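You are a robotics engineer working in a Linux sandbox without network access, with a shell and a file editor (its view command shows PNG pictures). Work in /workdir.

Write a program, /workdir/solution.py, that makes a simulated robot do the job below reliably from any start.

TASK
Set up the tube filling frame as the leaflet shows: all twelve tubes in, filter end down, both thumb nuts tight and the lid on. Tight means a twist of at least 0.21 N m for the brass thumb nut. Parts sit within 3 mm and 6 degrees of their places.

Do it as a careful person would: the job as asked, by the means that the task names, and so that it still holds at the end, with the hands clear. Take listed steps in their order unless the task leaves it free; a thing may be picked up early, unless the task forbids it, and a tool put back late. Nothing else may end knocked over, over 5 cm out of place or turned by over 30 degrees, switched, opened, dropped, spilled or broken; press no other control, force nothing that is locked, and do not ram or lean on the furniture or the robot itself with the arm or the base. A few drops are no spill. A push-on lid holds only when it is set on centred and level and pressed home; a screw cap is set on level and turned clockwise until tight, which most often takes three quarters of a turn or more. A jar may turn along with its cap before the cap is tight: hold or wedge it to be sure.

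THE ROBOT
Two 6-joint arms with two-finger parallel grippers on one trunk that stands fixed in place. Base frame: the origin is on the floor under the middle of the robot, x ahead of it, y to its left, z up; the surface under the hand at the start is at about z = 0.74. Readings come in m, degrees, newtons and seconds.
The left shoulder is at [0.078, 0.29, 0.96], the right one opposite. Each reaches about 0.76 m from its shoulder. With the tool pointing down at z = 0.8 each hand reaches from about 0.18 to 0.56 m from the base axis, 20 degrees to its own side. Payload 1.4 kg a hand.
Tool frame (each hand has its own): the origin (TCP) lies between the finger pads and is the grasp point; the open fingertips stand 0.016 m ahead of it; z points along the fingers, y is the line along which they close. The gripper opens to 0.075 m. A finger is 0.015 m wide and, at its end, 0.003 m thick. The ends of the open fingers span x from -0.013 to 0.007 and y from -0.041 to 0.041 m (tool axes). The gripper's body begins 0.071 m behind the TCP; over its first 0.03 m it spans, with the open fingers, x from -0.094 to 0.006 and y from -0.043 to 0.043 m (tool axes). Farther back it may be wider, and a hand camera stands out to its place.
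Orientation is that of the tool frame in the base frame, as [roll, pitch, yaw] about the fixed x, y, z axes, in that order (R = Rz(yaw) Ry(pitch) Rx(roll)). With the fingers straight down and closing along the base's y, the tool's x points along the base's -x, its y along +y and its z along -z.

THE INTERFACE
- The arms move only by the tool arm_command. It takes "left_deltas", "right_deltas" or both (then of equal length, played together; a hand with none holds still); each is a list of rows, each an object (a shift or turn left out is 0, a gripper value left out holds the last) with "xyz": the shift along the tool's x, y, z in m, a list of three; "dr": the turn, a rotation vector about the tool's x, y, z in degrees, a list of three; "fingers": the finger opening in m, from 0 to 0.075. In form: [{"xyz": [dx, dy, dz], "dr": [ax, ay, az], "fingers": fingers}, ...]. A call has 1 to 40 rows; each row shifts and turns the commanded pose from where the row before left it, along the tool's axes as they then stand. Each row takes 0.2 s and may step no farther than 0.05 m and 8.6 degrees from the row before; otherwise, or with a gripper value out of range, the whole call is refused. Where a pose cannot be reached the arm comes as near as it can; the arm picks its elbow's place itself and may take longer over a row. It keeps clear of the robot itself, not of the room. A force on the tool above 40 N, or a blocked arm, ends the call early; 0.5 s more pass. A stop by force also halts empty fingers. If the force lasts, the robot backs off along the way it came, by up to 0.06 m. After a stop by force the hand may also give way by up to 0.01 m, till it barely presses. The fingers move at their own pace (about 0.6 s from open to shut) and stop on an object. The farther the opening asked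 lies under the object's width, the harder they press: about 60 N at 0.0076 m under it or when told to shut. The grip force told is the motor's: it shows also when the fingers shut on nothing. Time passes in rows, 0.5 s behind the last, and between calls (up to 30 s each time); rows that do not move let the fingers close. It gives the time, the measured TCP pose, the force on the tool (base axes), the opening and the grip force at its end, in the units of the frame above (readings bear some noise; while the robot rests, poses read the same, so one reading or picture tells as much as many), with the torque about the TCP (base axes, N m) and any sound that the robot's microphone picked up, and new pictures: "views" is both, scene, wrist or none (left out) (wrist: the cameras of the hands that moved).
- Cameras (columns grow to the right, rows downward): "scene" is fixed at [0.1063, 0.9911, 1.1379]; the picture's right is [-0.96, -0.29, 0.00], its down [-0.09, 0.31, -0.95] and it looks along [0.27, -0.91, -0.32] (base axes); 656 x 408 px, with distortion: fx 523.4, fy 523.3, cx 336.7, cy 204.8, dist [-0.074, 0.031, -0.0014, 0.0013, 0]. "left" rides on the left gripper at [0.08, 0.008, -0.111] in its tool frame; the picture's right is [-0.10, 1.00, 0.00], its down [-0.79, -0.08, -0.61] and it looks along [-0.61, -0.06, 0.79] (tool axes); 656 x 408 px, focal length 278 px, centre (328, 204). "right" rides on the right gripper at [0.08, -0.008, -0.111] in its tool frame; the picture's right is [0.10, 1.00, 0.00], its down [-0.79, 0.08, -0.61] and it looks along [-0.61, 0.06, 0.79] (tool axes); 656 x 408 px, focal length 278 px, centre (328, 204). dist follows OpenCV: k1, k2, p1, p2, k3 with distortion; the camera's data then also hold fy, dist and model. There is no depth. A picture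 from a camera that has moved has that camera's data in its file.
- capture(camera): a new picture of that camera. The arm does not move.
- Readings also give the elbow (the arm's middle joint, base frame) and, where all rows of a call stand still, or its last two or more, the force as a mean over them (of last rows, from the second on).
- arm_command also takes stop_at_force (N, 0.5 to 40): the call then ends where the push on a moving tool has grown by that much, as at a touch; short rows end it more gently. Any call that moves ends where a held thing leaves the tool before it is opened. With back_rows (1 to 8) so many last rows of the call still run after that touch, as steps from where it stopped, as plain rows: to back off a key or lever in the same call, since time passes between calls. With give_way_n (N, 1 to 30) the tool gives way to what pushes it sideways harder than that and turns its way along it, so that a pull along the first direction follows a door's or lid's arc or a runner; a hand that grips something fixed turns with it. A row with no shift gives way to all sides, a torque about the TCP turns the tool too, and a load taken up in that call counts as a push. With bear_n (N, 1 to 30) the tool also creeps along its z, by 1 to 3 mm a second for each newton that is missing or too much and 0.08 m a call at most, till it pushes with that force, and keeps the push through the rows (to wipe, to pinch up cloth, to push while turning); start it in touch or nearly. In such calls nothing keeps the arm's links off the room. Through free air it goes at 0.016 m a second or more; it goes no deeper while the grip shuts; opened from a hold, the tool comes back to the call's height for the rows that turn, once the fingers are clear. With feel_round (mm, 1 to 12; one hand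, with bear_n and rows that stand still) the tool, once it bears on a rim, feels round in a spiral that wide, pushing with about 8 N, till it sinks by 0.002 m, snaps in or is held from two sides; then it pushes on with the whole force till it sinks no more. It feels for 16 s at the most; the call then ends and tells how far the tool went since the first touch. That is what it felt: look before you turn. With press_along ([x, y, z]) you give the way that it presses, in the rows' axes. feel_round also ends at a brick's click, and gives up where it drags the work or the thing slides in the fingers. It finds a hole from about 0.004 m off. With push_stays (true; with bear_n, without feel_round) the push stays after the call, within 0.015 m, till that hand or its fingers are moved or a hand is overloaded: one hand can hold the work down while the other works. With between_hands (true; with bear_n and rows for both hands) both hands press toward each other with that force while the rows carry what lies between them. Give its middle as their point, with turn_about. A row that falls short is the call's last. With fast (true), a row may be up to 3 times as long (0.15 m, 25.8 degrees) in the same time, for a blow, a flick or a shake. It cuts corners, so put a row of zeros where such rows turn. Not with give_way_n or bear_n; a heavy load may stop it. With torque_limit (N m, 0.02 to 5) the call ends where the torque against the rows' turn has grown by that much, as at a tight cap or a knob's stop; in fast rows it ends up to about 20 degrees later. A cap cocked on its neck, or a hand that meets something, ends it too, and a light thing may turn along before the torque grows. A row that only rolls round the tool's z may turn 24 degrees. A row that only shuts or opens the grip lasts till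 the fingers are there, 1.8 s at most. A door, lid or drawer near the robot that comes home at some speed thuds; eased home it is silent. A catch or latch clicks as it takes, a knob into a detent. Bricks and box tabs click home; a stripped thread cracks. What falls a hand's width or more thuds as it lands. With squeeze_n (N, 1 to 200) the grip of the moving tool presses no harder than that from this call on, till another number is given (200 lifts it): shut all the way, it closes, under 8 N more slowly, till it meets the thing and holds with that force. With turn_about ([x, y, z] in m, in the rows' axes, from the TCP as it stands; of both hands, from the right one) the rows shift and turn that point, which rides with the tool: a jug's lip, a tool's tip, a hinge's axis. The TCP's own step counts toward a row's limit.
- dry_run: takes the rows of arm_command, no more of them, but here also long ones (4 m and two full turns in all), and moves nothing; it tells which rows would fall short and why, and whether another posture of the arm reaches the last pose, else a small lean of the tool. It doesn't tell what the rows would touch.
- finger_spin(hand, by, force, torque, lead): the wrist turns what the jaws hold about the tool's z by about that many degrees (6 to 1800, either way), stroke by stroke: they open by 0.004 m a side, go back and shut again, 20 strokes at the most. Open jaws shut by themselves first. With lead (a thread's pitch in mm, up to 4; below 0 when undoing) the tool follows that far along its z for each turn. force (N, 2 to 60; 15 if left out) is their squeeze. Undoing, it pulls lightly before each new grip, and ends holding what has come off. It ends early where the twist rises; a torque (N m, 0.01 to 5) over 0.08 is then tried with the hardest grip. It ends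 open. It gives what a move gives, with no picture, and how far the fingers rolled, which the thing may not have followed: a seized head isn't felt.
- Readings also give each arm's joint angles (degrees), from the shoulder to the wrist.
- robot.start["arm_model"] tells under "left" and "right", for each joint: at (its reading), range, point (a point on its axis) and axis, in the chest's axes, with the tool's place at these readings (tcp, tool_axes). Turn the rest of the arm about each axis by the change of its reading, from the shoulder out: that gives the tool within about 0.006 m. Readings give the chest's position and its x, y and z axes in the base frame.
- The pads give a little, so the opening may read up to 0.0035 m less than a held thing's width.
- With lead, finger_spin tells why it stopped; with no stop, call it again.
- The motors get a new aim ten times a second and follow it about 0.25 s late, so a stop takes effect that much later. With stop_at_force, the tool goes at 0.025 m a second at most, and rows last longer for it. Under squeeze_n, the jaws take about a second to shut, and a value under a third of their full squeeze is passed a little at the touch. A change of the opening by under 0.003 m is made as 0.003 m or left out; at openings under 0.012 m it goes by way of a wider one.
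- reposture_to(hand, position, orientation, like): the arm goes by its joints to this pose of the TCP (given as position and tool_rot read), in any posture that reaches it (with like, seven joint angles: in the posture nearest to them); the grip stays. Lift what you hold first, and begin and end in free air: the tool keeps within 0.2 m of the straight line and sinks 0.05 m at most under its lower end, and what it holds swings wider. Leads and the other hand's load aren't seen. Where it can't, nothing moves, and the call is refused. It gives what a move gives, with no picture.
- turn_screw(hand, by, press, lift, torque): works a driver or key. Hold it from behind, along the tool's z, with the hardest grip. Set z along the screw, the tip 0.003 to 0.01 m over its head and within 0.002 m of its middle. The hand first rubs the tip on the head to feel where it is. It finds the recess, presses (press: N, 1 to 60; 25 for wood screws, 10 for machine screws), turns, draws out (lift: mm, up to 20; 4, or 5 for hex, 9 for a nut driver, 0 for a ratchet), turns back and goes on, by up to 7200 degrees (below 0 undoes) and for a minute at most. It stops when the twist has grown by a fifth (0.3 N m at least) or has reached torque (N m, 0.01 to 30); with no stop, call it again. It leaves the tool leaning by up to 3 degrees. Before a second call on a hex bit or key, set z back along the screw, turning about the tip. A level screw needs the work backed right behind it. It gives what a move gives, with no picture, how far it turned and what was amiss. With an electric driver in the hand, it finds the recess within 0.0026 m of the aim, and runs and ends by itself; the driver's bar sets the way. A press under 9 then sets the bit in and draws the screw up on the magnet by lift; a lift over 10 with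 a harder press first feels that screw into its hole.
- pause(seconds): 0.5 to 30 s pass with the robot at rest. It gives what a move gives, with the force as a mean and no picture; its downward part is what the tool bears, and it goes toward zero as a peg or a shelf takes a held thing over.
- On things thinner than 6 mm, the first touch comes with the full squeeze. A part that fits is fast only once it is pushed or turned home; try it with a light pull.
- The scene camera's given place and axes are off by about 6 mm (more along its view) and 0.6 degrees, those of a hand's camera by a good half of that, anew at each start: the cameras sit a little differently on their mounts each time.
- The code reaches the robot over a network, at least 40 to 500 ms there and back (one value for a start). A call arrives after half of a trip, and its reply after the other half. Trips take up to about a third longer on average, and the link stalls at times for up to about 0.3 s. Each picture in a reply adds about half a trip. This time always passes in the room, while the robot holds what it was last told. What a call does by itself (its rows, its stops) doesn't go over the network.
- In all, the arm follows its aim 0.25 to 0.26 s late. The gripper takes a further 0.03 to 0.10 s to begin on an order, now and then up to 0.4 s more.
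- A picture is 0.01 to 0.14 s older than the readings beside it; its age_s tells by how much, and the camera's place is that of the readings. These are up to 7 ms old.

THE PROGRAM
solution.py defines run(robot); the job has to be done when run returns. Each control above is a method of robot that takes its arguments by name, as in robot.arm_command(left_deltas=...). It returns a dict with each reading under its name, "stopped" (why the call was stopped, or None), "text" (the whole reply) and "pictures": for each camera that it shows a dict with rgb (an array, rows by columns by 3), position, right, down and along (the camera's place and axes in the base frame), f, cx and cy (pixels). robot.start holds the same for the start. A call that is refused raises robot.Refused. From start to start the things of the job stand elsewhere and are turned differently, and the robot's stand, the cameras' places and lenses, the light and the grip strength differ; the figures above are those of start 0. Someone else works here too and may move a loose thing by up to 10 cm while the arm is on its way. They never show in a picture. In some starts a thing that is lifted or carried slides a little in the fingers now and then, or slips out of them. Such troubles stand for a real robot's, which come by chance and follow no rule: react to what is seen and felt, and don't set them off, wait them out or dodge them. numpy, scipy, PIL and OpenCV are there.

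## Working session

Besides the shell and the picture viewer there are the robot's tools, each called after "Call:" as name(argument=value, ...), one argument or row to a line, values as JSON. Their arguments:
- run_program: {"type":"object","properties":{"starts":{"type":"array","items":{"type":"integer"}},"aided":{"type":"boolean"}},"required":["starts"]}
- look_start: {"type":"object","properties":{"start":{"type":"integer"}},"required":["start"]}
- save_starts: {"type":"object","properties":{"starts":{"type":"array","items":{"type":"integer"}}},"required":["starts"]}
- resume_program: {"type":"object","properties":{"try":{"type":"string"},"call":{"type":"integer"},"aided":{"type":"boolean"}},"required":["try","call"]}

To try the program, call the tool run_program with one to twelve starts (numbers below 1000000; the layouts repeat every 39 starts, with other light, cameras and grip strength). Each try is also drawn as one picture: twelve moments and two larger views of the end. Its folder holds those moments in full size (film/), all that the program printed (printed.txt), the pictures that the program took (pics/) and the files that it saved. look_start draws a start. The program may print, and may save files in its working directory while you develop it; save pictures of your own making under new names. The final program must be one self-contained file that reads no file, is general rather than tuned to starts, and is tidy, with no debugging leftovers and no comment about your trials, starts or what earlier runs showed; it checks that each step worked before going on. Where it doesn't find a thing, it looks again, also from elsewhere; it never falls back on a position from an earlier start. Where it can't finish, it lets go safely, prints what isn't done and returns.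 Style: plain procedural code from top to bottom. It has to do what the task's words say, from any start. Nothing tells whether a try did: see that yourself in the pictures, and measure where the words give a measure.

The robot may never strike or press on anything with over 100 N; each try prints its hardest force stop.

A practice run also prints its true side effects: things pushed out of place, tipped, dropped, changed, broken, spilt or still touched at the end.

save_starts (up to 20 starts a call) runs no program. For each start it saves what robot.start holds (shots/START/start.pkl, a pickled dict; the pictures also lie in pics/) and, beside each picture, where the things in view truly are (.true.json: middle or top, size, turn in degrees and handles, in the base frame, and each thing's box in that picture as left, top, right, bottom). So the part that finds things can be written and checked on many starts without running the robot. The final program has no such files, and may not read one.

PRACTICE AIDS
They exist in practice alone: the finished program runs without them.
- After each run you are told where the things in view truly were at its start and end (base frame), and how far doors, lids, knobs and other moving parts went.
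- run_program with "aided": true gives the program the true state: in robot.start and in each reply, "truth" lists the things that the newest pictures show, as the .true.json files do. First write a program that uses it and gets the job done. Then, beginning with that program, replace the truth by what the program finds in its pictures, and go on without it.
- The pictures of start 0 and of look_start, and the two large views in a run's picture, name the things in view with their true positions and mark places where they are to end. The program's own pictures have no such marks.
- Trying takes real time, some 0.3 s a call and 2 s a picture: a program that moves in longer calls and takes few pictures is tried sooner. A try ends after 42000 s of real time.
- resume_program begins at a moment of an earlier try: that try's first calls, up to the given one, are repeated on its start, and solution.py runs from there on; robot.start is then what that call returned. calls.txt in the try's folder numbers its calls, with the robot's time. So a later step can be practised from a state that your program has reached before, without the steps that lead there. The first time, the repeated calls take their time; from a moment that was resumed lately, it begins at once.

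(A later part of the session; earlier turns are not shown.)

```bash
cd /workdir; sed -n 290,512p src/b_see.py
```

```text
    for reach in reaches:
        line = outline(view, name, pose @ to_pose(step), blockers)
        if line["weight"].sum() < 5:
            return step, None, 0.0
        offsets, found = find_edges(view, line, reach)
        found &= (line["colour"] != ANY) | (reach < 5)
        slopes, errors, start = line["slopes"], offsets, step
        members = line["edge"] == np.unique(line["edge"])[:, None]
        firmness = 1 / (0.2 ** 2 + (0.15 * line["scale"].mean()) ** 2)
        for tolerance in (reach / 2, reach / 3, reach / 4):
            weights = found * line["weight"] / 0.4 ** 2 / (1 + (errors / tolerance) ** 2) ** 2
            sums = (members * weights) @ slopes
            weighted = slopes.T * weights - (sums.T / (members @ weights + firmness)) @ (members * weights)
            information = weighted @ slopes
            step = covariance @ np.linalg.solve(np.eye(6) + information @ covariance,
                                                weighted @ (offsets + slopes @ start))
            errors = offsets - slopes @ (step - start)
    return step, information, fitting_share(line, found & (abs(errors) < 1.0))


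def fitting_share(line, fitting):
    """The share of a part's edges that fit; low also where those fail that hold it against one way of sliding."""
    weights = line["weight"] * np.where(line["colour"] == ANY, 0.5, 1)
    slopes = line["slopes"][:, 2:5] * (1 / 80, 1, 1) / line["scale"][:, None]
    kept, whole = (2 * np.eye(3) + (slopes.T * each) @ slopes for each in (weights * fitting, weights))
    return min(weights @ fitting / weights.sum(), 1.6 * np.linalg.eigvals(np.linalg.solve(whole, kept)).real.min())


def fit(view, name, needed=0.6, search=False):
    """Correct the filter by one part in one picture. Gives the share of its edges that fit, None if it is hidden."""
    camera = true_camera(view)[0]
    pose, jacobian = relative(view, name)
    covariance = jacobian @ S["cov"] @ jacobian.T
    blockers = occluders(camera)
    line = outline(view, name, pose, blockers)
    view["weights"][name] = line["weight"].sum()
    if view["weights"][name] < 7:
        return None
    step, reaches = np.zeros(6), (3.5, 2.5, 2)
    if name in SIDE:
        reaches = (18, 12, 7, 4, 2.5)
    elif search or np.percentile(((line["slopes"] @ covariance) * line["slopes"]).sum(1), 80) > 1.6 ** 2:
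        lines = [outline(view, each, inverse(camera) @ where(each), blockers) for each in family(name)]
        step, reaches = coarse_step(view, lines, pose, covariance), (6, 5, 4, 3, 2)
        blockers = occluders(camera @ pose @ inverse(pose @ to_pose(step)))
    step, information, share = match(view, name, pose, covariance, step, blockers, reaches)
    precision = np.linalg.inv(covariance + 1e-12 * np.eye(6))
    if share < needed or step @ precision @ step > 40:
        return min(share, needed - 0.01)
    cross = S["cov"] @ jacobian.T
    shrink(cross, covariance, information)
    goal = pose @ to_pose(step)
    for _ in range(1 if length(step[3:]) < 2 else 3):
        correct(cross @ precision @ to_step(inverse(relative(view, name)[0]) @ goal))
    S["fits"][id(view), name] = (goal, information, precision @ step)
    return share


def shrink(cross, covariance, information):
    S["cov"] -= cross @ np.linalg.solve(np.eye(6) + information @ covariance, information) @ cross.T
    S["cov"] = (S["cov"] + S["cov"].T) / 2


def revisit(view):
    """Give the filter the play that the arm had in an earlier picture."""
    age_filter(view["hand"], np.inf)
    S["arms"][ARM_SLOT[view["hand"]]][PLAY] = view["play"]


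def solve_afresh(views, prior, play):
    """Run the filter anew over the fits made so far, about its present estimate, to rid it of early mistakes."""
    S["cov"][:] = 0
    S["cov"][:60, :60] = prior["cov"][:60, :60]
    for name in children(None):
        pose = where(name)
        set_pose(name, None, flat(pose[0, 3], pose[1, 3], heading(pose)), on_table(10, 30))
        for child in children(name):
            loosen(child, spread((0.3, 0.3, 1), 0.3))
    change = np.r_[prior["arms"] - S["arms"], np.zeros(6 * len(PARTS))]
    for view in views:
        slot = np.arange(60)[ARM_SLOT[view["hand"]]][PLAY]
        S["arms"][slot] = change[slot] = S["cov"][slot] = S["cov"][:, slot] = 0
        S["cov"][slot, slot] = (play * PLAY_SPREAD) ** 2
        for name in PARTS:
            if (id(view), name) in S["fits"]:
                goal, information, pull = S["fits"][id(view), name]
                pose, jacobian = relative(view, name)
                cross = S["cov"] @ jacobian.T
                miss = pull + information @ (to_step(inverse(pose) @ goal) - jacobian @ change)
                change += cross @ np.linalg.solve(np.eye(6) + information @ jacobian @ cross, miss)
                shrink(cross, jacobian @ cross, information)
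    correct(change)


def remember():
    return {key: S[key].copy() for key in ("arms", "cov", "pose", "parent", "fits")}


def probes(name):
    """Points on a standing part's colour, and points round it (x, y, outward x and y, near and far height)."""
    _, colour, _, _, half_x, half_y, bottom, top = SOLIDS[kind(name)][0]
    xs, ys = (np.linspace(-1, 1, 2 + int(h / 12)) * max(0.62 * h, h - 6) if h > 5 else [0] for h in (half_x, half_y))
    inside = [(x, y, top - 1) for x in xs for y in ys]
    if top - bottom > 40:
        inside += [(0, 0, z) for z in np.linspace(5, top - 12, 6)]
    around = [(x, k * (half_y + 7), 0, k, 0, top) for x in xs for k in (-1, 1)]
    around += [(k * (half_x + 7), y, k, 0, 0, top) for y in ys for k in (-1, 1)]
    return colour, np.array(inside), np.array(around)


def tube_probes(places, gaps):
    return (PALE, np.array([(x, y, z) for x, y in places for z in (45, 70, 98)]),
            np.array([(x, y, 0, 0, 60, 60) for x, y in gaps]))


def known_pixels(view, skip):
    """The pixels that the robot or parts other than these hide."""
    mask = view["mask"].astype(np.uint8)
    to_camera = inverse(true_camera(view)[0])
    for name in S["pose"]:
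        for _, _, x, y, half_x, half_y, bottom, top in SOLIDS[kind(name)] if name not in skip else ():
            box = corners((x - half_x, y - half_y, bottom), (x + half_x, y + half_y, top))
            box = apply(to_camera @ where(name), box)
            if box[:, 2].min() > 20:
                hull = cv2.convexHull(project(view, box).round().astype(np.int32))
                cv2.fillConvexPoly(mask, hull, 1)
                cv2.polylines(mask, [hull], True, 1, 2)
    return mask > 0


def colour_score(views, masks, tries, colour, inside, around, wood_share=0.0):
    """How well parts at these places (x, y, yaw) agree with the colours of the pictures."""
    poses, sums = flat(*tries.T).astype(np.float32), np.zeros((4, len(tries)))
    backs = inverse(poses)
    for view, mask in zip(views, masks):
        seen_from = inverse(view["camera"]).astype(np.float32) @ poses
        facing = ((apply(backs, view["camera"][:3, 3])[:, None, :2] - around[:, :2]) * around[:, 2:4]).sum(2) > 0
        ring = np.dstack([np.tile(around[:, :2], (len(tries), 1, 1)), np.where(facing, around[:, 4], around[:, 5])])
        on, off = (pixel_index(view, project(view, apply(seen_from, points))) for points in (inside, ring))
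        clear = (1 - view["maps"][colour][off]) * (1 - wood_share + wood_share * view["maps"][WOOD][off])
        weight = np.minimum(1, 400 / length(seen_from[:, :3, 3])) ** 3
        sums += weight * np.array([(view["maps"][colour][on] * ~mask[on]).mean(1), (~mask[on]).mean(1),
                                   (clear * ~mask[off]).mean(1), (~mask[off]).mean(1)])
    return sums[0] / (sums[1] + 0.4 * np.maximum(1 - sums[1], 0.3)) * (sums[2] + 0.06) / (sums[3] + 0.1)


def candidates(views, name, near, radius):
    """Likely poses of a part on the table by its colour, best first. The rack is known by its tubes."""
    if name == "rack" and not children(name):
        return []
    if name == "rack":
        places = np.array([S["pose"][tube][:2, 3] for tube in children(name)])
        pattern = tube_probes(places, [(x, y) for x in (-112, -96, -64, -32, 0, 32, 64, 96, 112) for y in (-18, 18)])
    else:
        pattern = probes(name) + (0.6,)
    masks, spots = [known_pixels(view, family(name)) for view in views], []
    for view, mask in zip(views, masks):
        camera, (rows, columns) = view["camera"], np.nonzero((view["maps"][pattern[0]] > 0.6) & ~mask)
        rays = np.c_[(np.c_[columns, rows] - view["centre"]) / view["focal"], np.ones(len(rows))] @ camera[:3, :3].T
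        hits = camera[:2, 3] + rays[:, :2] * (camera[2, 3] - pattern[1][:, 2].mean()) / np.maximum(-rays[:, 2:], 1e-3)
        spots.append(hits[(length(hits - near) < radius) & (length(hits - camera[:2, 3]) < 2.2 * camera[2, 3])])
    spots = np.vstack(spots)
    if S["inland"] is not None:
        spots = spots[S["inland"][cells(spots)] > (0 if name == "rack" else -35)]
    spots = np.unique((spots / 4).round() @ (1, 1j)) * 4
    if len(spots) < 4:
        return []
    random = S["random"]
    spots = np.c_[spots.real, spots.imag, np.zeros(len(spots))]
    if name == "rack":
        single = tube_probes([(0, 0)], [(-11, 0), (11, 0), (0, -11), (0, 11)])
        spots = spots[np.argsort(-colour_score(views, masks, spots, *single))[:80]]
    tries = spots[random.integers(len(spots), size=8000)] + random.uniform(-np.pi, np.pi, (8000, 1)) * (0, 0, 1)
    if name == "rack":
        tries[:, :2] = (flat(*tries.T) @ shift(*-places[random.integers(len(places), size=8000)].T))[:, :2, 3]
    for width in (12, 8, 5, 3, 2, 1, 0):
        score = colour_score(views, masks, tries, *pattern)
        order, best = np.argsort(-score), []
        while len(order) and len(best) < 8:
            best.append(order[0])
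            order = order[length(tries[order, :2] - tries[order[0], :2]) > 25]
        result = [flat(*tries[i]) for i in best if score[i] > max(0.35, 0.8 * score.max())]
        noise = random.normal(size=(60 * len(best), 3)) * (width, width, width / 70)
        tries = np.r_[tries[best], np.repeat(tries[best], 60, 0) + noise]
    if name == "rack" and result:
        result[1:1] = [result[0] @ shift(x) for x in (-32, 32, -64, 64)]
    return result[:7 if name == "rack" else 3]


def trial_share(views, name):
    """Fit a part and what it carries to pictures. The rack would also fit a hole aside, but for its last two tubes."""
    shares = {member: [] for member in family(name)[::-1]}
    for view in views:
        if len(views) > 1:
            revisit(view)
        for member, found in shares.items():
            found += [share for share in [fit(view, member)] if share is not None]
    worst = sorted(np.mean(found) for member, found in shares.items() if found and member in TUBES)[:2]
    return min(np.mean(sum(shares.values(), []) or [0]), 0.35 + np.mean(worst) if worst and name == "rack" else 1)


def detect(views, name, near=(520, 50), radius=720, tipped=()):
    """Search pictures for a part on the table, upright or tipped in one of these ways, and take it into the filter."""
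    best = (0, remember())
    if name == "rack" and name not in S["pose"]:
        set_pose(name, None, flat(-2000, 0), on_table(1, 1))
        for tube, (x, y) in zip(TUBES, RACK_HOLES):
            set_pose(tube, name, where(name) @ shift(x, y, 6), spread((0.3, 0.3, 1), 0.3))
    prepared = remember()
    for rest, pose in itertools.product([np.eye(4), *tipped], candidates(views, name, near, radius)):
        lying = rest[2, 2] < 1
        if lying and best[0] > 0.85:
            break
        set_pose(name, None, pose @ rest, on_table(12 if lying else 3, 6 if len(views) == 1 else 4))
        share = trial_share(sorted(views, key=lambda view: length(view["camera"][:3, 3] - pose[:3, 3])), name)
        share -= 0.05 * lying
        if share > max(best[0], 0.7 if name == "rack" else 0.78 if len(views) == 1 else 0.55):
            best = (share, remember())
        S.update({key: value.copy() for key, value in prepared.items()})
    S.update(best[1])
    return best[0]
```

```bash
cd /workdir; grep -n -A8 "^ARM_BALLS" src/b_see.py; cat dev/ed.py; cat dev/sim.py; ls runs | tail -30
```

```text
10:ARM_BALLS = ([(1, (0, 0, z), 50) for z in (90, 180, 264)] + [(2, (-60, 0, z), 42) for z in (20, 75, 130, 185)]
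11-             + [(3, (0, 0, 0), 42), (3, (0, 0, 74), 38), (3, (-40, 0, 74), 36), (3, (-70, 0, 74), 36)])
12-
13-
14-def corners(low, high):
15-    return np.array(list(itertools.product(*zip(low, high))), float)
16-
17-
18-def hand_pieces(hand, opening):
import re
def sub(f,a,b):
    p='/workdir/src/'+f;s=open(p).read();assert s.count(a)==1,(f,s.count(a),a);open(p,'w').write(s.replace(a,b))
def fn(f,name,new):
    """replace a whole top-level function"""
    p='/workdir/src/'+f;s=open(p).read();k=re.search(r'^def '+name+r'\(.*?(?=^\S|\Z)',s[:],re.S|re.M) if 0 else None
    i=s.index('\ndef '+name+'(')+1;j=re.compile(r'\n\n\n(?=\S)|\n*\Z').search(s,i)
    open(p,'w').write(s[:i]+new.strip('\n')+s[j.start():] if new.strip() else s[:i]+s[j.end():])
"""kinematic dry run of the whole job on a saved survey"""
import sys,build
from dbg import *
from mock import Mock
import types,traceback
def first(run):
    import glob,os
    c=sorted(int(os.path.basename(f)[:-4]) for f in glob.glob(f'/workdir/runs/{run}/ck/*.pkl'))
    return f'ck/{c[0]}.pkl' if c else 'end.pkl'
def dry(run,verbose=0,mutate=None):
    loadstate(run,first(run));label=mutate() if mutate else run;m.S.update(lead={},hold={},failures=[],posture=(None,np.zeros(6)));R=Mock(m,0);S=m.S;S.update(robot=R,doubted=set(),last={},random=np.random.default_rng(0))
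    for h in m.SIDE:
        P=m.link_frames(h,S['joints'][h])[6];R.r[h+'_position']=list((P[:3,3]+(0,0,740))/1000);R.r[h+'_tool_rot']=list(m.Rotation.from_matrix(P[:3,:3]).as_euler('xyz',degrees=True));R.r[h+'_opening']=0;R.r[h+'_torque']=[0,0,.5]
    m.FRICTION[:]=0;m.STIFFNESS[:]=10**8;m.note_readings(R.r);S['aim']=dict(S['joints']);S['bias']={h:np.zeros(6) for h in m.SIDE};S['slack']={h:np.zeros(6) for h in m.SIDE}
    log=[];m.print=lambda *a:log.append('RETRY('+str(a[1])+')')
    m.make_view=lambda h,p:dict(hand=h)
    def observe(v): v.update(shown=set(m.PARTS),hidden=set());S['doubted'].clear();return v
    m.observe=observe
    def grip(h,n,f=0): R.r[h+'_opening']=m.WIDTH[m.kind(n)]/1000;S['opening'][h]=m.WIDTH[m.kind(n)]
    m.grip=grip
    def wrap(name,f):
        o=ORIG.setdefault(name,getattr(m,name))
        def g(*a,**k):
            r=o(*a,**k);t=f(r,*a)
            if t: log.append(t)
            return r
        setattr(m,name,g)
    wrap('draw_in',lambda r,n:f'draw{m.length((m.where(n)-m.SHOULDER["right"])[:2,3]):.0f}')
    sf=ORIG.setdefault('set_fingers',m.set_fingers)
    m.set_fingers=lambda h,o,*a,**k:sf(h,12 if o==0 and k.get('squeeze_n')==20 else o,*a,**k)
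    wrap('tow',lambda r,n,p,w,pa:f'tow:{n}{len(pa)*12-12}')
    wrap('put_on_table',lambda r,h,n,*a:f'stage:{h[0]}{n}')
    wrap('put_in_frame',lambda r,h,n:r and m.kind(n)!='tube' and f'{h[0]}:{n}'+(f'(drop{S["drop"]:.0f})' if S.get("drop") else ''))
    o=ORIG.setdefault('let_go',m.let_go)
    def let_go(h,n,par,pose,dev): S['drop']=max(0,round(m.where(n)[2,3]-pose[2,3]));return o(h,n,par,pose,dev)
    m.let_go=let_go
    t=time.time();ims=[topview(label)];ok=True
    try:
        m.persist(m.station_base);log.append(f'st{m.station_costs(m.where("base")[None])[0]:.1f}');b=m.where('base');ims=None
        for n in ['pad','block']+['tube']*12+m.SLEEVES+['tray']+m.NUTS+['lid']:
            m.persist(m.advance,m.next_tube() if n=='tube' else n)
            for k in m.NUTS if n=='nut 2' else ():
                h,poses=m.stroke_plan(k)[1:];log.append(h and f'{h[0]}{len(poses)}');m.persist(m.tighten,k)
        for h in m.SIDE: m.withdraw(h)
    except Exception as e:
        ok=False;log.append(f'FAIL {n if "n" in dir() else ""} {e}')
        if verbose or not isinstance(e,RuntimeError): traceback.print_exc()
    print(label,f'{time.time()-t:.0f}s {__import__("resource").getrusage(0).ru_maxrss>>10}M {R.calls}c',' '.join(map(str,log)),flush=True)
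    fin=topview(label);pickle.dump({k:v for k,v in S.items() if k!='robot'},open('/tmp/simend.pkl','wb'));b=m.where('base');loadstate(run,first(run));mutate and mutate()
    return topview(label,[('base',b,(255,255,255))]) if ok else fin
ORIG={}
if __name__=='__main__':
    mont([dry(r,len(sys.argv)==2) for r in sys.argv[1:]],2,'/workdir/v/m.png')
045_start268
045_start270
045_start274
045_start722
045_start761
045_start800
046_start277
046_start280
046_start285
046_start298
046_start299
046_start302
046_start304
046_start306
046_start308
046_start310
046_start312
046_start839
047_start313
047_start314
047_start315
047_start317
047_start318
047_start320
047_start321
047_start322
047_start323
047_start325
047_start326
047_start345
```

```bash
cd /workdir; cat src/e_plan.py
```

```text
# ---------------------------------------------------------------- grasps and seats

IMPOSSIBLE = 20
WIDTH = {"base": 8, "pad": 56, "block": 56, "tray": 56, "tube": 8, "sleeve": 22, "nut": 28.5, "lid": 20}
OPENING = {"base": 32, "pad": 75, "block": 75, "tray": 75, "tube": 22, "sleeve": 40, "nut": 46, "lid": 40}
# what a part rests on in the frame, at which places and height, and how far it goes down to get there
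SEATS = {
    "pad": ("base", [(0, 0)], 16, POST_TOP - 16),
    "block": ("base", [(0, 0)], 24, POST_TOP - 24),
    "tube": ("block", BLOCK_HOLES, 0, 30),
    "sleeve": ("base", [(x, 0) for x in POSTS], 54, POST_TOP - 54),
    "tray": ("base", [(0, 0)], 125, POST_TOP - 125),
    "nut": ("base", [(x, 0) for x in POSTS], 141, POST_TOP - 141),
    "lid": ("tray", [(0, 0)], 17.5, 6),
}
YAWS = np.arange(0, 360, 15)
PINCH_OPENING = 29


def gripping(x, lowest, yaw, tilt, lean=0):
    """A tool pose with the pads about a point this far ahead of a part's middle, and the lower tip at this height."""
    pose = pointing(0, 0, 0, 0, tilt, lean)
    tips = apply(pose, corners((-5, -39, 16), (7, 39, 16)))
    return turn(2, yaw * DEG) @ shift(x - 6 * pose[0, 2], -6 * pose[1, 2], lowest - tips[:, 2].min()) @ pose


def grasp_table(part):
    """The tool's poses on a part as it takes it and as it then holds it, and what each grasp costs."""
    tilts = (-8, 0, 9, 18, 27, 36, 44)
    rows = {
        "tube": [(0, 72, 0, t, 0, abs(t - 16) / 20) for t in (10, 16, 23, 30, 36, 42, 47)],
        "sleeve": [(-3, np.clip(1.3 * t, 38, 52), 0, t, 0, abs(t - 20) / 30) for t in (0, 10, 20, 30, 40, 50, 58, 68)],
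        "nut": [(-2.5, 15.5, 0, t, 0, abs(t - 10) / 25) for t in (0, 10, 20, 30, 40, 49, 56)]
        + [(-2.5 * np.sign(t), 14, 0, t, 0, 2 + abs(t) / 25) for t in (-70, -55, -42, -30, 64, 76)],
        "lid": [(-2, 12.5, yaw, t, 0, t / 40) for yaw in YAWS[:12] for t in (0, 15, 30, 42, 53)],
        "pad": [(x, 1.5, 0, t, 0, abs(t) / 40 + abs(x) / 70) for x in (2, -30, -58) for t in tilts],
        "block": [(x, 6 - abs(lean) / 4, 0, t, lean, abs(t) / 40 + abs(x) / 30 + abs(lean) / 8)
                  for x in (2, -25) for t in tilts for lean in (0, -8, 8, -15, 15)],
        "tray": [(x, 2.5, 0, t, lean, abs(t) / 40 + abs(x) / 30 + abs(lean) / 6)
                 for x in (0, -35) for t in tilts for lean in (0, -9, 9)],
    }[part]
    taking = np.array([gripping(*row[:5]) for row in rows])
    return taking, taking @ turn(0, -np.array(rows)[:, 4] * DEG), np.array(rows)[:, 5]


GRASPS = {part: grasp_table(part) for part in SEATS}


def symmetries(name):
    return turn(2, (YAWS if kind(name) in ("tube", "sleeve", "nut") else np.array([0, 180])) * DEG)


def spun(name, poses, grasps):
    """Tool poses for part poses, by grasp and by the turns that leave the part the same."""
    return poses[..., None, None, :, :] @ (symmetries(name) @ grasps[:, None])


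def pose_costs(hand, poses, opening=0, maps=None):
    """What tool poses cost for being near the joints' limits, postures that have failed, and things in the maps."""
    angles = true_joints(hand, poses)
    room = joint_room(hand, angles) / DEG
    costs = np.where(room > 0, 1.5 * ramp(room, 16, 0) ** 2, IMPOSSIBLE - room / 4)
    costs += 0.15 * abs(angles[..., 4:]).sum(-1) + 1.5 * (room > 0) * ramp(angles[..., 2], 48 * DEG, 32 * DEG) ** 2
    for failed_hand, posture in S["failures"][1:]:
        costs += 2 * (failed_hand == hand) * ramp(length(angles - posture), 25 * DEG, 10 * DEG)
    if maps is not None and (room > 0).any():
        points = hand_points(hand, opening)
        touching, near = (crowding(hand, angles[room > 0], points, maps, level) for level in (0, 1))
        costs[room > 0] += IMPOSSIBLE * (touching > 0) + np.minimum(near / 60, 2)
    return costs


def table_costs(hand, name, poses, grasps, maps=None):
    """The cost of taking a part from, or setting it on, these poses; by pose, grasp and turn."""
    tools = spun(name, poses, grasps)
    lifted = shift(0, 0, 30 if kind(name) == "tube" else 15) @ tools
    return np.maximum(pose_costs(hand, tools, OPENING[kind(name)], maps), pose_costs(hand, lifted))


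def seat_costs(hand, name, seats, grasps, maps):
    """The cost of seating a part, by seat, grasp and turn, and how far above its seat it has to be let go."""
    tools, depth = spun(name, seats, grasps), SEATS[kind(name)][3]
    sliding = kind(name) in ("pad", "block", "sleeve")
    drops = np.arange(0, 61, 6) if sliding else np.array([8 * (name in TUBES)])
    costs = np.array([pose_costs(hand, shift(0, 0, drop) @ tools, OPENING[kind(name)], maps) + drop / 25
                      for drop in drops])
    return costs.min(0) + pose_costs(hand, shift(0, 0, depth + 10) @ tools), drops[costs.argmin(0)]


def free_seats(name):
    """The places in the frame that are still open to a part. For a tube, those farthest from the hand come first."""
    support, places, height, _ = SEATS[kind(name)]
    taken = [S["pose"][other][:2, 3] for other in children(support) if kind(other) == kind(name) and other != name]
    seats = np.array([shift(x, y, height) for x, y in places if all(length(spot - (x, y)) > 10 for spot in taken)])
    if kind(name) == "tube":
        distances = length((where(support) @ seats)[:, :3, 3] - SHOULDER[nearer_hand("rack")][:3, 3])
        return seats[[distances.argmax()]]
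    return seats


def seat_poses(name):
    """The free seats in the room, also where the part below isn't in the frame yet."""
    support = SEATS[kind(name)][0]
    if support == "base" or seated(support):
        return where(support) @ free_seats(name)
    return where("base") @ shift(0, 0, SEATS[support][2]) @ free_seats(name)


def seated(name):
    return S["parent"].get(name) == SEATS[kind(name)][0]


def nearer_hand(name):
    return "left" if where(name)[1, 3] > 0 else "right"


def in_batches(rate, items):
    """Rate many items a few at a time, which spares memory."""
    return np.concatenate([rate(items[i:i + 200]) for i in range(0, len(items), 200)])


def best(costs):
    return np.unravel_index(costs.argmin(), costs.shape)


def pick_costs(name, maps):
    taking, _, costs = GRASPS[kind(name)]
    return {hand: table_costs(hand, name, where(name), taking, maps) + costs[:, None] for hand in SIDE}


def grasp_poses(name, grasp, spin):
    """The tool's pose on a part as it takes it and as it then holds it."""
    return [symmetries(name)[spin] @ poses[grasp] for poses in GRASPS[kind(name)][:2]]


def holds_on(name):
    """The tool's pose on a held part as it is and as it was meant to be, and whether these are nearly the same."""
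    holds = np.array([inverse(S["pose"][name]), S["hold"][name]])
    return holds, (abs(to_step(inverse(holds[1]) @ holds[0])) < spread(6, 7)).all()


def direct_plan(name):
    """The cheapest way to take a part straight to its seat: cost, hand and grasp."""
    maps, holding, plans = obstacles(), GRASPS[kind(name)][1], []
    for hand, picks in pick_costs(name, maps).items():
        costs = picks + seat_costs(hand, name, seat_poses(name), holding, maps)[0].min((0, 2))[:, None]
        plans.append((costs.min(), hand, grasp_poses(name, *best(costs))))
    return min(plans, key=lambda plan: plan[0])


def grasp_costs(name):
    return {hand: GRASPS[kind(name)][2] for hand in SIDE}


def onward_costs(name):
    """For each hand and grasp, the cost of seating a part that has been taken."""
    _, holding, costs = GRASPS[kind(name)]
    maps = obstacles([name])
    return {hand: costs + seat_costs(hand, name, seat_poses(name), holding, maps)[0].min((0, 2)) for hand in SIDE}


def outline_points(name):
    _, _, _, _, half_x, half_y, _, _ = SOLIDS[kind(name)][0]
    return lattice((-half_x, -half_y, 0), (half_x, half_y, 0), 18)


def stage_plan(name, holds, onward, keep_clear=None):
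    """The best spot on the table to set a part on: cost, hand, number of the hold, and the part's pose there.

    For each hand, holds gives the tool's poses on the held part and their costs.
    """
    taking, maps = GRASPS[kind(name)][0], obstacles([name])
    blocked = (part_heights(standing([name])) > 0) | (S["ground"] > 0)
    room = distance_from(blocked if keep_clear is None else blocked | keep_clear)
    yaws = np.arange(0, np.pi, np.pi / 18) if len(symmetries(name)) == 2 else np.zeros(1)
    spots = flat(*np.meshgrid(np.arange(200, 720, 18), np.arange(-600, 720, 24), yaws)).reshape(-1, 4, 4)
    index = cells(apply(spots, outline_points(name)))
    gaps, inland = room[index].min(1), S["inland"][index].min(1)
    extra = 2 * ramp(gaps, 65, 15) ** 2 + 2 * ramp(inland, 30, -10) ** 2
    extra = extra + length(spots[:, :2, 3] - where(name)[:2, 3]) / 600
    spots, extra = (each[(gaps > 16) & (inland > (-10 if len(yaws) > 1 else 12))] for each in (spots, extra))

    def rate(chosen, maps):
        sets = [(hand, table_costs(hand, name, spots[chosen], poses, maps) + costs[:, None])
                for hand, (poses, costs) in holds.items() if len(poses)]
        takes = [(table_costs(hand, name, spots[chosen], taking[costs <= costs.min() + 4], maps).min(2)
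                  + costs[costs <= costs.min() + 4]).min(1) for hand, costs in onward.items()]
        return sets, extra[chosen] + np.min([costs.min((1, 2)) for _, costs in sets], 0) + 0.5 * np.min(takes, 0)

    plans = [(np.inf, None, None, None)]
    if not len(spots) or not any(len(poses) for poses, _ in holds.values()):
        return plans[0]
    totals = in_batches(lambda chosen: rate(chosen, None)[1], np.arange(len(spots)))
    for spot in np.argsort(totals)[:150]:
        if totals[spot] + 0.5 > min(plan[0] for plan in plans):
            break
        sets, total = rate([spot], maps)
        hand, costs = min(sets, key=lambda each: each[1].min())
        if costs.min() < IMPOSSIBLE:
            _, hold, spin = best(costs)
            plans.append((total[0], hand, hold, spots[spot] @ symmetries(name)[spin]))
    return min(plans, key=lambda plan: plan[0])


def relay_plan(name, onward, keep_clear=None):
    """The cheapest way to move a part to a better spot: cost, hand and grasp."""
    holding, picks = GRASPS[kind(name)][1], pick_costs(name, obstacles())
    usable = {hand: np.argsort(costs.min(1))[:min(8, (costs.min(1) < IMPOSSIBLE).sum())]
              for hand, costs in picks.items()}
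    holds = {hand: (holding[grasps], picks[hand].min(1)[grasps]) for hand, grasps in usable.items()}
    cost, hand, hold, _ = stage_plan(name, holds, onward, keep_clear)
    if hand is None:
        return cost, None, None
    grasp = usable[hand][hold]
    return cost, hand, grasp_poses(name, grasp, picks[hand][grasp].argmin())


def pinch_plan(name):
    """How to pinch a far nut by its rim: cost, hand, the tool's pose about the nut, and the stretch to bring it in."""
    maps, plans = obstacles([name]), [(IMPOSSIBLE, None, None, None)]
    for hand, slant, roll, distance in itertools.product(SIDE, (0, -15, 15, -30, 30), (-90, 90), (45, 70, 100)):
        yaw = azimuth(hand, where(name)) / DEG + slant
        way = np.array([np.cos(yaw * DEG), np.sin(yaw * DEG)])
        hold = pointing(*-4 * way, 21.5, yaw, 69) @ turn(2, roll * DEG) @ shift(-1, 0, -16)
        poses = shift(*-np.outer(way, np.linspace(0, distance + 25, 5))) @ upright(name) @ hold
        cost = pose_costs(hand, poses, PINCH_OPENING, maps).max() + abs(slant) / 30 + 100 / distance
        plans.append((cost, hand, hold, -distance * way))
    return min(plans, key=lambda plan: plan[0])


# ---------------------------------------------------------------- towing

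# the height of a post's top, or of the mouth of a post hole
TOW_HEIGHT = {"base": POST_TOP, "pad": 8, "block": 30, "tray": 9}
TOW_STEP = 12


def station_costs(poses):
    """How well the frame could be put together with the base at these poses."""
    def least(hand, x, z, tools, costs):
        return (pose_costs(hand, (poses @ shift(x, 0, z))[:, None] @ np.array(tools)) + costs).min(1)

    def either(name, *arguments):
        return np.min([least(hand, *arguments) + 3 * (hand != nearer_hand(name)) for hand in SIDE], 0)

    tilts, height = np.repeat([0, 10, 20, 27], 2), POST_TOP + 32
    along = [pointing(0, 0, 0, yaw, tilt) for yaw, tilt in zip([0, 180] * 4, tilts)]
    slants = np.repeat([8, 24, 42], 12)
    round_about = [pointing(0, 0, 0, yaw, tilt) for yaw, tilt in zip(np.tile(YAWS[::2], 3), slants)]
    costs = 2 * either("pad", 0, height, along, np.minimum(tilts, 8) / 8 + tilts / 40)
    costs += either("tray", 0, height, along, tilts / 40)
    for x in POSTS:
        costs += np.min([least(hand, x, height + 10, round_about, (slants / 30) ** 2) for hand in SIDE], 0)
        reach = np.min([length((poses @ shift(x) - SHOULDER[hand])[:, :2, 3]) for hand in SIDE], 0)
        costs += (np.maximum(reach - 490, 0) / 45) ** 2
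        costs += least(nearer_hand("rack"), 0.7 * x, 160, round_about, abs(slants - 26) / 15)
    inland = S["inland"][cells(apply(poses, outline_points("base")))].min(1)
    gaps = distance_from(part_heights(["rack"]) > 0)[cells(apply(poses, outline_points("base")))].min(1)
    return costs + 3 * ramp(inland, 20, -25) ** 2 + 4 * ramp(gaps, 70, 10) ** 2


def tow_poses(name):
    """Tool poses for towing, about the point towed, and their costs."""
    if name == "base":
        rows = [(-54 / np.cos(tilt * DEG), yaw, tilt) for yaw in YAWS for tilt in (12, 24, 35, 45, 55)]
        return np.array([pointing(0, 0, *row) for row in rows]), abs(np.array(rows)[:, 2] - 30) / 30
    slants = list(itertools.product((24, 34, 45), (0, 25, 45))) + [(34, 53), (24, 59)]
    rows = [(yaw, tilt, lean) for yaw in YAWS for tilt, size in slants for lean in {size, -size}]
    costs = abs(np.array(rows)[:, 1] - 36) / 30 + abs(np.array(rows)[:, 2]) / 20
    return np.array([pointing(0, 0, 0, *row) for row in rows]) @ shift(-7, 0, -16), costs


def tow_hold(name, start, end, maps):
    """The best way to hold a part while a point of it is towed: cost, hand, and the tool's pose at the start."""
    poses, costs = tow_poses(name)
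    points = np.linspace(start, end, 2 + int(length(end - start) / 45))
    costs = costs + 1.2 * (1 + poses[:, :2, 2] @ unit(end - start) / length(poses[:, :2, 2]))
    tools, plans = shift(*points.T, TOW_HEIGHT[name])[:, None] @ poses, [(np.inf, None, None)]
    for hand in SIDE:
        rough = costs + pose_costs(hand, tools).max(0)
        chosen = np.argsort(rough)[:min(40, (rough < IMPOSSIBLE).sum())]
        if len(chosen):
            fine = costs[chosen] + pose_costs(hand, tools[:, chosen], OPENING["base"] * (name == "base"), maps).max(0)
            plans.append((fine.min(), hand, tools[0, chosen[fine.argmin()]]))
    return min(plans, key=lambda plan: plan[0])


def tow_step(name, states, posts, ways):
    """Where parts (x, y, yaw) get to as the point at a post is towed a step. The base rides on its far end."""
    axes = np.c_[np.cos(states[:, 2]), np.sin(states[:, 2])]
    trail = 215 if name == "base" else 155
    yaws = states[:, 2] + np.sign(posts) * (axes[:, 0] * ways[:, 1] - axes[:, 1] * ways[:, 0]) * TOW_STEP / trail
    points = states[:, :2] + posts[:, None] * axes + TOW_STEP * ways
    return np.c_[points - posts[:, None] * np.c_[np.cos(yaws), np.sin(yaws)], yaws]


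def tow_plan(name, goal_costs, proven):
    """Up to four tows that bring a part to a good pose, and the loose parts that are in their way.

    A tow is its post, its way, and the part's states along it. A plan counts once its last pose is proven.
    """
    maps = obstacles()
    loose = [other for other in children(None) if other not in (name, "rack", "base")
             and min(costs.min() for costs in pick_costs(other, maps).values()) < IMPOSSIBLE]
    room = distance_from((part_heights(standing(loose + family(name))) > 0) | (S["ground"] > 0))
    owners = sum((distance_from(part_heights([other]) > 0) < (38 if name == "base" else 20)) << i
                 for i, other in enumerate(loose)) + np.zeros(GRID_SHAPE, int)
    tolls = np.array([sum(1.5 + (other in LONG_PARTS) for i, other in enumerate(loose) if hit >> i & 1)
                      for hit in range(1 << len(loose))])
    outline, pose, reach = outline_points(name), where(name), 715 if name == "base" else 750
    needed = min(18, room[cells(apply(pose, outline))].min() - 1)
    beam = [(0.0, np.r_[pose[:2, 3], heading(pose)], 0, [])]
    plans = [(goal_costs(pose[None])[0], 0, [])]
    for _ in range(4):
        origins, posts, angles = (each.ravel() for each in np.meshgrid(range(len(beam)), POSTS, YAWS * DEG))
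        ways, hits = np.c_[np.cos(angles), np.sin(angles)], np.array([each[2] for each in beam])[origins]
        paths, alive, ends = [np.array([each[1] for each in beam])[origins]], np.ones(len(origins), bool), []
        reached, least_inland = np.ones((2, len(origins)), bool), -np.inf
        for step in range(22):
            poses = flat(*paths[-1].T)
            points, index = (poses @ shift(posts))[:, :2, 3], cells(apply(poses, outline))
            for i, hand in enumerate(SIDE):
                away = points - SHOULDER[hand][:2, 3]
                reached[i] &= (length(away) < reach) & (length(away) > 240) & ((unit(away) * ways).sum(1) < 0.4)
            pulled = ((points - poses[:, :2, 3]) * ways).sum(1) > -45
            inland = S["inland"][index].min(1)
            alive &= reached.any(0) & pulled & (room[index].min(1) > needed) & (inland > least_inland)
            least_inland = np.maximum(least_inland, np.minimum(-12, inland - 3))
            hits = hits | np.bitwise_or.reduce(owners[index], 1) * (step > 1)
            ends += [(i, step, hits[i]) for i in np.flatnonzero(alive) if step > 1 and step % 2 == 0]
            paths.append(tow_step(name, paths[-1], posts, ways))
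        if not ends:
            break
        paths, (tows, steps, hits) = np.array(paths), np.array(ends).T
        states = paths[steps, tows]
        spent = np.array([each[0] for each in beam])[origins[tows]] + 1 + steps * TOW_STEP / 300
        order = np.argsort(spent + tolls[hits])
        order = order[np.unique((states[order] / (14, 14, 0.13)).round(), axis=0, return_index=True)[1]]
        totals = spent[order] + tolls[hits[order]] + in_batches(goal_costs, flat(*states[order].T))
        ranked = [(total, i, beam[origins[k]][3] + [(posts[k], ways[k], paths[:steps[i] + 1, k])])
                  for total, i, k in sorted(zip(totals, order, tows[order]))]
        plans += [(total, hits[i], moves) for total, i, moves in ranked[:300]]
        varied = np.unique([(states[i] / (45, 45, 0.35)).round() for _, i, _ in ranked], axis=0, return_index=True)[1]
        beam = [(spent[i], states[i], hits[i], moves) for _, i, moves in (ranked[k] for k in sorted(varied)[:45])]
    return first_sound_plan(name, sorted(plans, key=lambda plan: plan[0]), loose, proven)


def tow_ends(post, path):
    return (flat(*path[[0, -1]].T) @ shift(post))[:, :2, 3]


def tow_cost(name, post, path, maps):
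    """The cost of a tow, made in halves where no hold serves for all of it, and the states of its first stretch."""
    cost, half = tow_hold(name, *tow_ends(post, path), maps)[0], len(path) // 2
    if cost < IMPOSSIBLE or half < 3:
        return cost / 2 if cost < IMPOSSIBLE else np.inf, path
    cost, stretch = tow_cost(name, post, path[:half + 1], maps)
    return cost if cost == np.inf else cost + 2 + tow_cost(name, post, path[half:], maps)[0], stretch


def first_sound_plan(name, plans, loose, proven):
    """Of plans in the order of their cost, the best whose tows a hand can make."""
    spaces, holds, found = {}, {}, (np.inf, [], [])
    for cost, hit, moves in plans[:400]:
        if cost + 1 > found[0]:
            break
        blockers = [other for i, other in enumerate(loose) if hit >> i & 1]
        if hit not in spaces:
            spaces[hit] = obstacles(family(name) + blockers)
        for post, _, path in moves:
            key = (hit, post, path.tobytes())
            if cost < found[0]:
                holds[key] = holds.get(key) or tow_cost(name, post, path, spaces[hit])[0]
                cost += holds[key]
        if cost < found[0]:
            cost += proven(flat(*moves[-1][2][-1]) if moves else where(name), spaces[hit])
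        if cost < found[0]:
            found = (cost, moves, blockers)
    return found[1:]


def fetch_plan(name):
    """Tows that bring a flat part to where a hand can take it."""
    (taking, _, own), onward = GRASPS[kind(name)], onward_costs(name)
    later = {hand: np.minimum(costs, own + 3 + min(each.min() for each in onward.values()))
             for hand, costs in onward.items()}

    def costs(poses, maps=None):
        return np.min([(table_costs(hand, name, poses, taking, maps).min(-1) + later[hand]).min(-1)
                       for hand in SIDE], 0)

    def proven(pose, maps):
        cost = costs(pose, maps)
        return cost - costs(pose) if cost < IMPOSSIBLE else np.inf

    return tow_plan(name, costs, proven)


def swept(name, moves, margin):
    """The part of the table that a part covers along its tows, with a margin."""
    area = np.zeros(GRID_SHAPE, bool)
    for _, _, path in moves:
        area[cells(apply(flat(*path.T), outline_points(name)))] = True
    return distance_from(area) < margin


def reach_to(name):
    return length((where(name) - SHOULDER[nearer_hand(name)])[:2, 3])


def lane_to(name):
    """The part of the table that a hand needs to reach for a far part, and the loose parts on it, nearest first."""
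    points, area = apply(where(name), outline_points(name)), np.zeros(GRID_SHAPE, bool)
    area[cells(np.linspace(points, points + 160 * unit(SHOULDER[nearer_hand(name)][:3, 3] - points), 12))] = True
    gaps = distance_from(area)
    loose = [other for other in children(None) if other not in (name, "rack", "base")]
    return gaps < 50, sorted((other for other in loose if gaps[part_heights([other]) > 0].min() < 50), key=reach_to)
```

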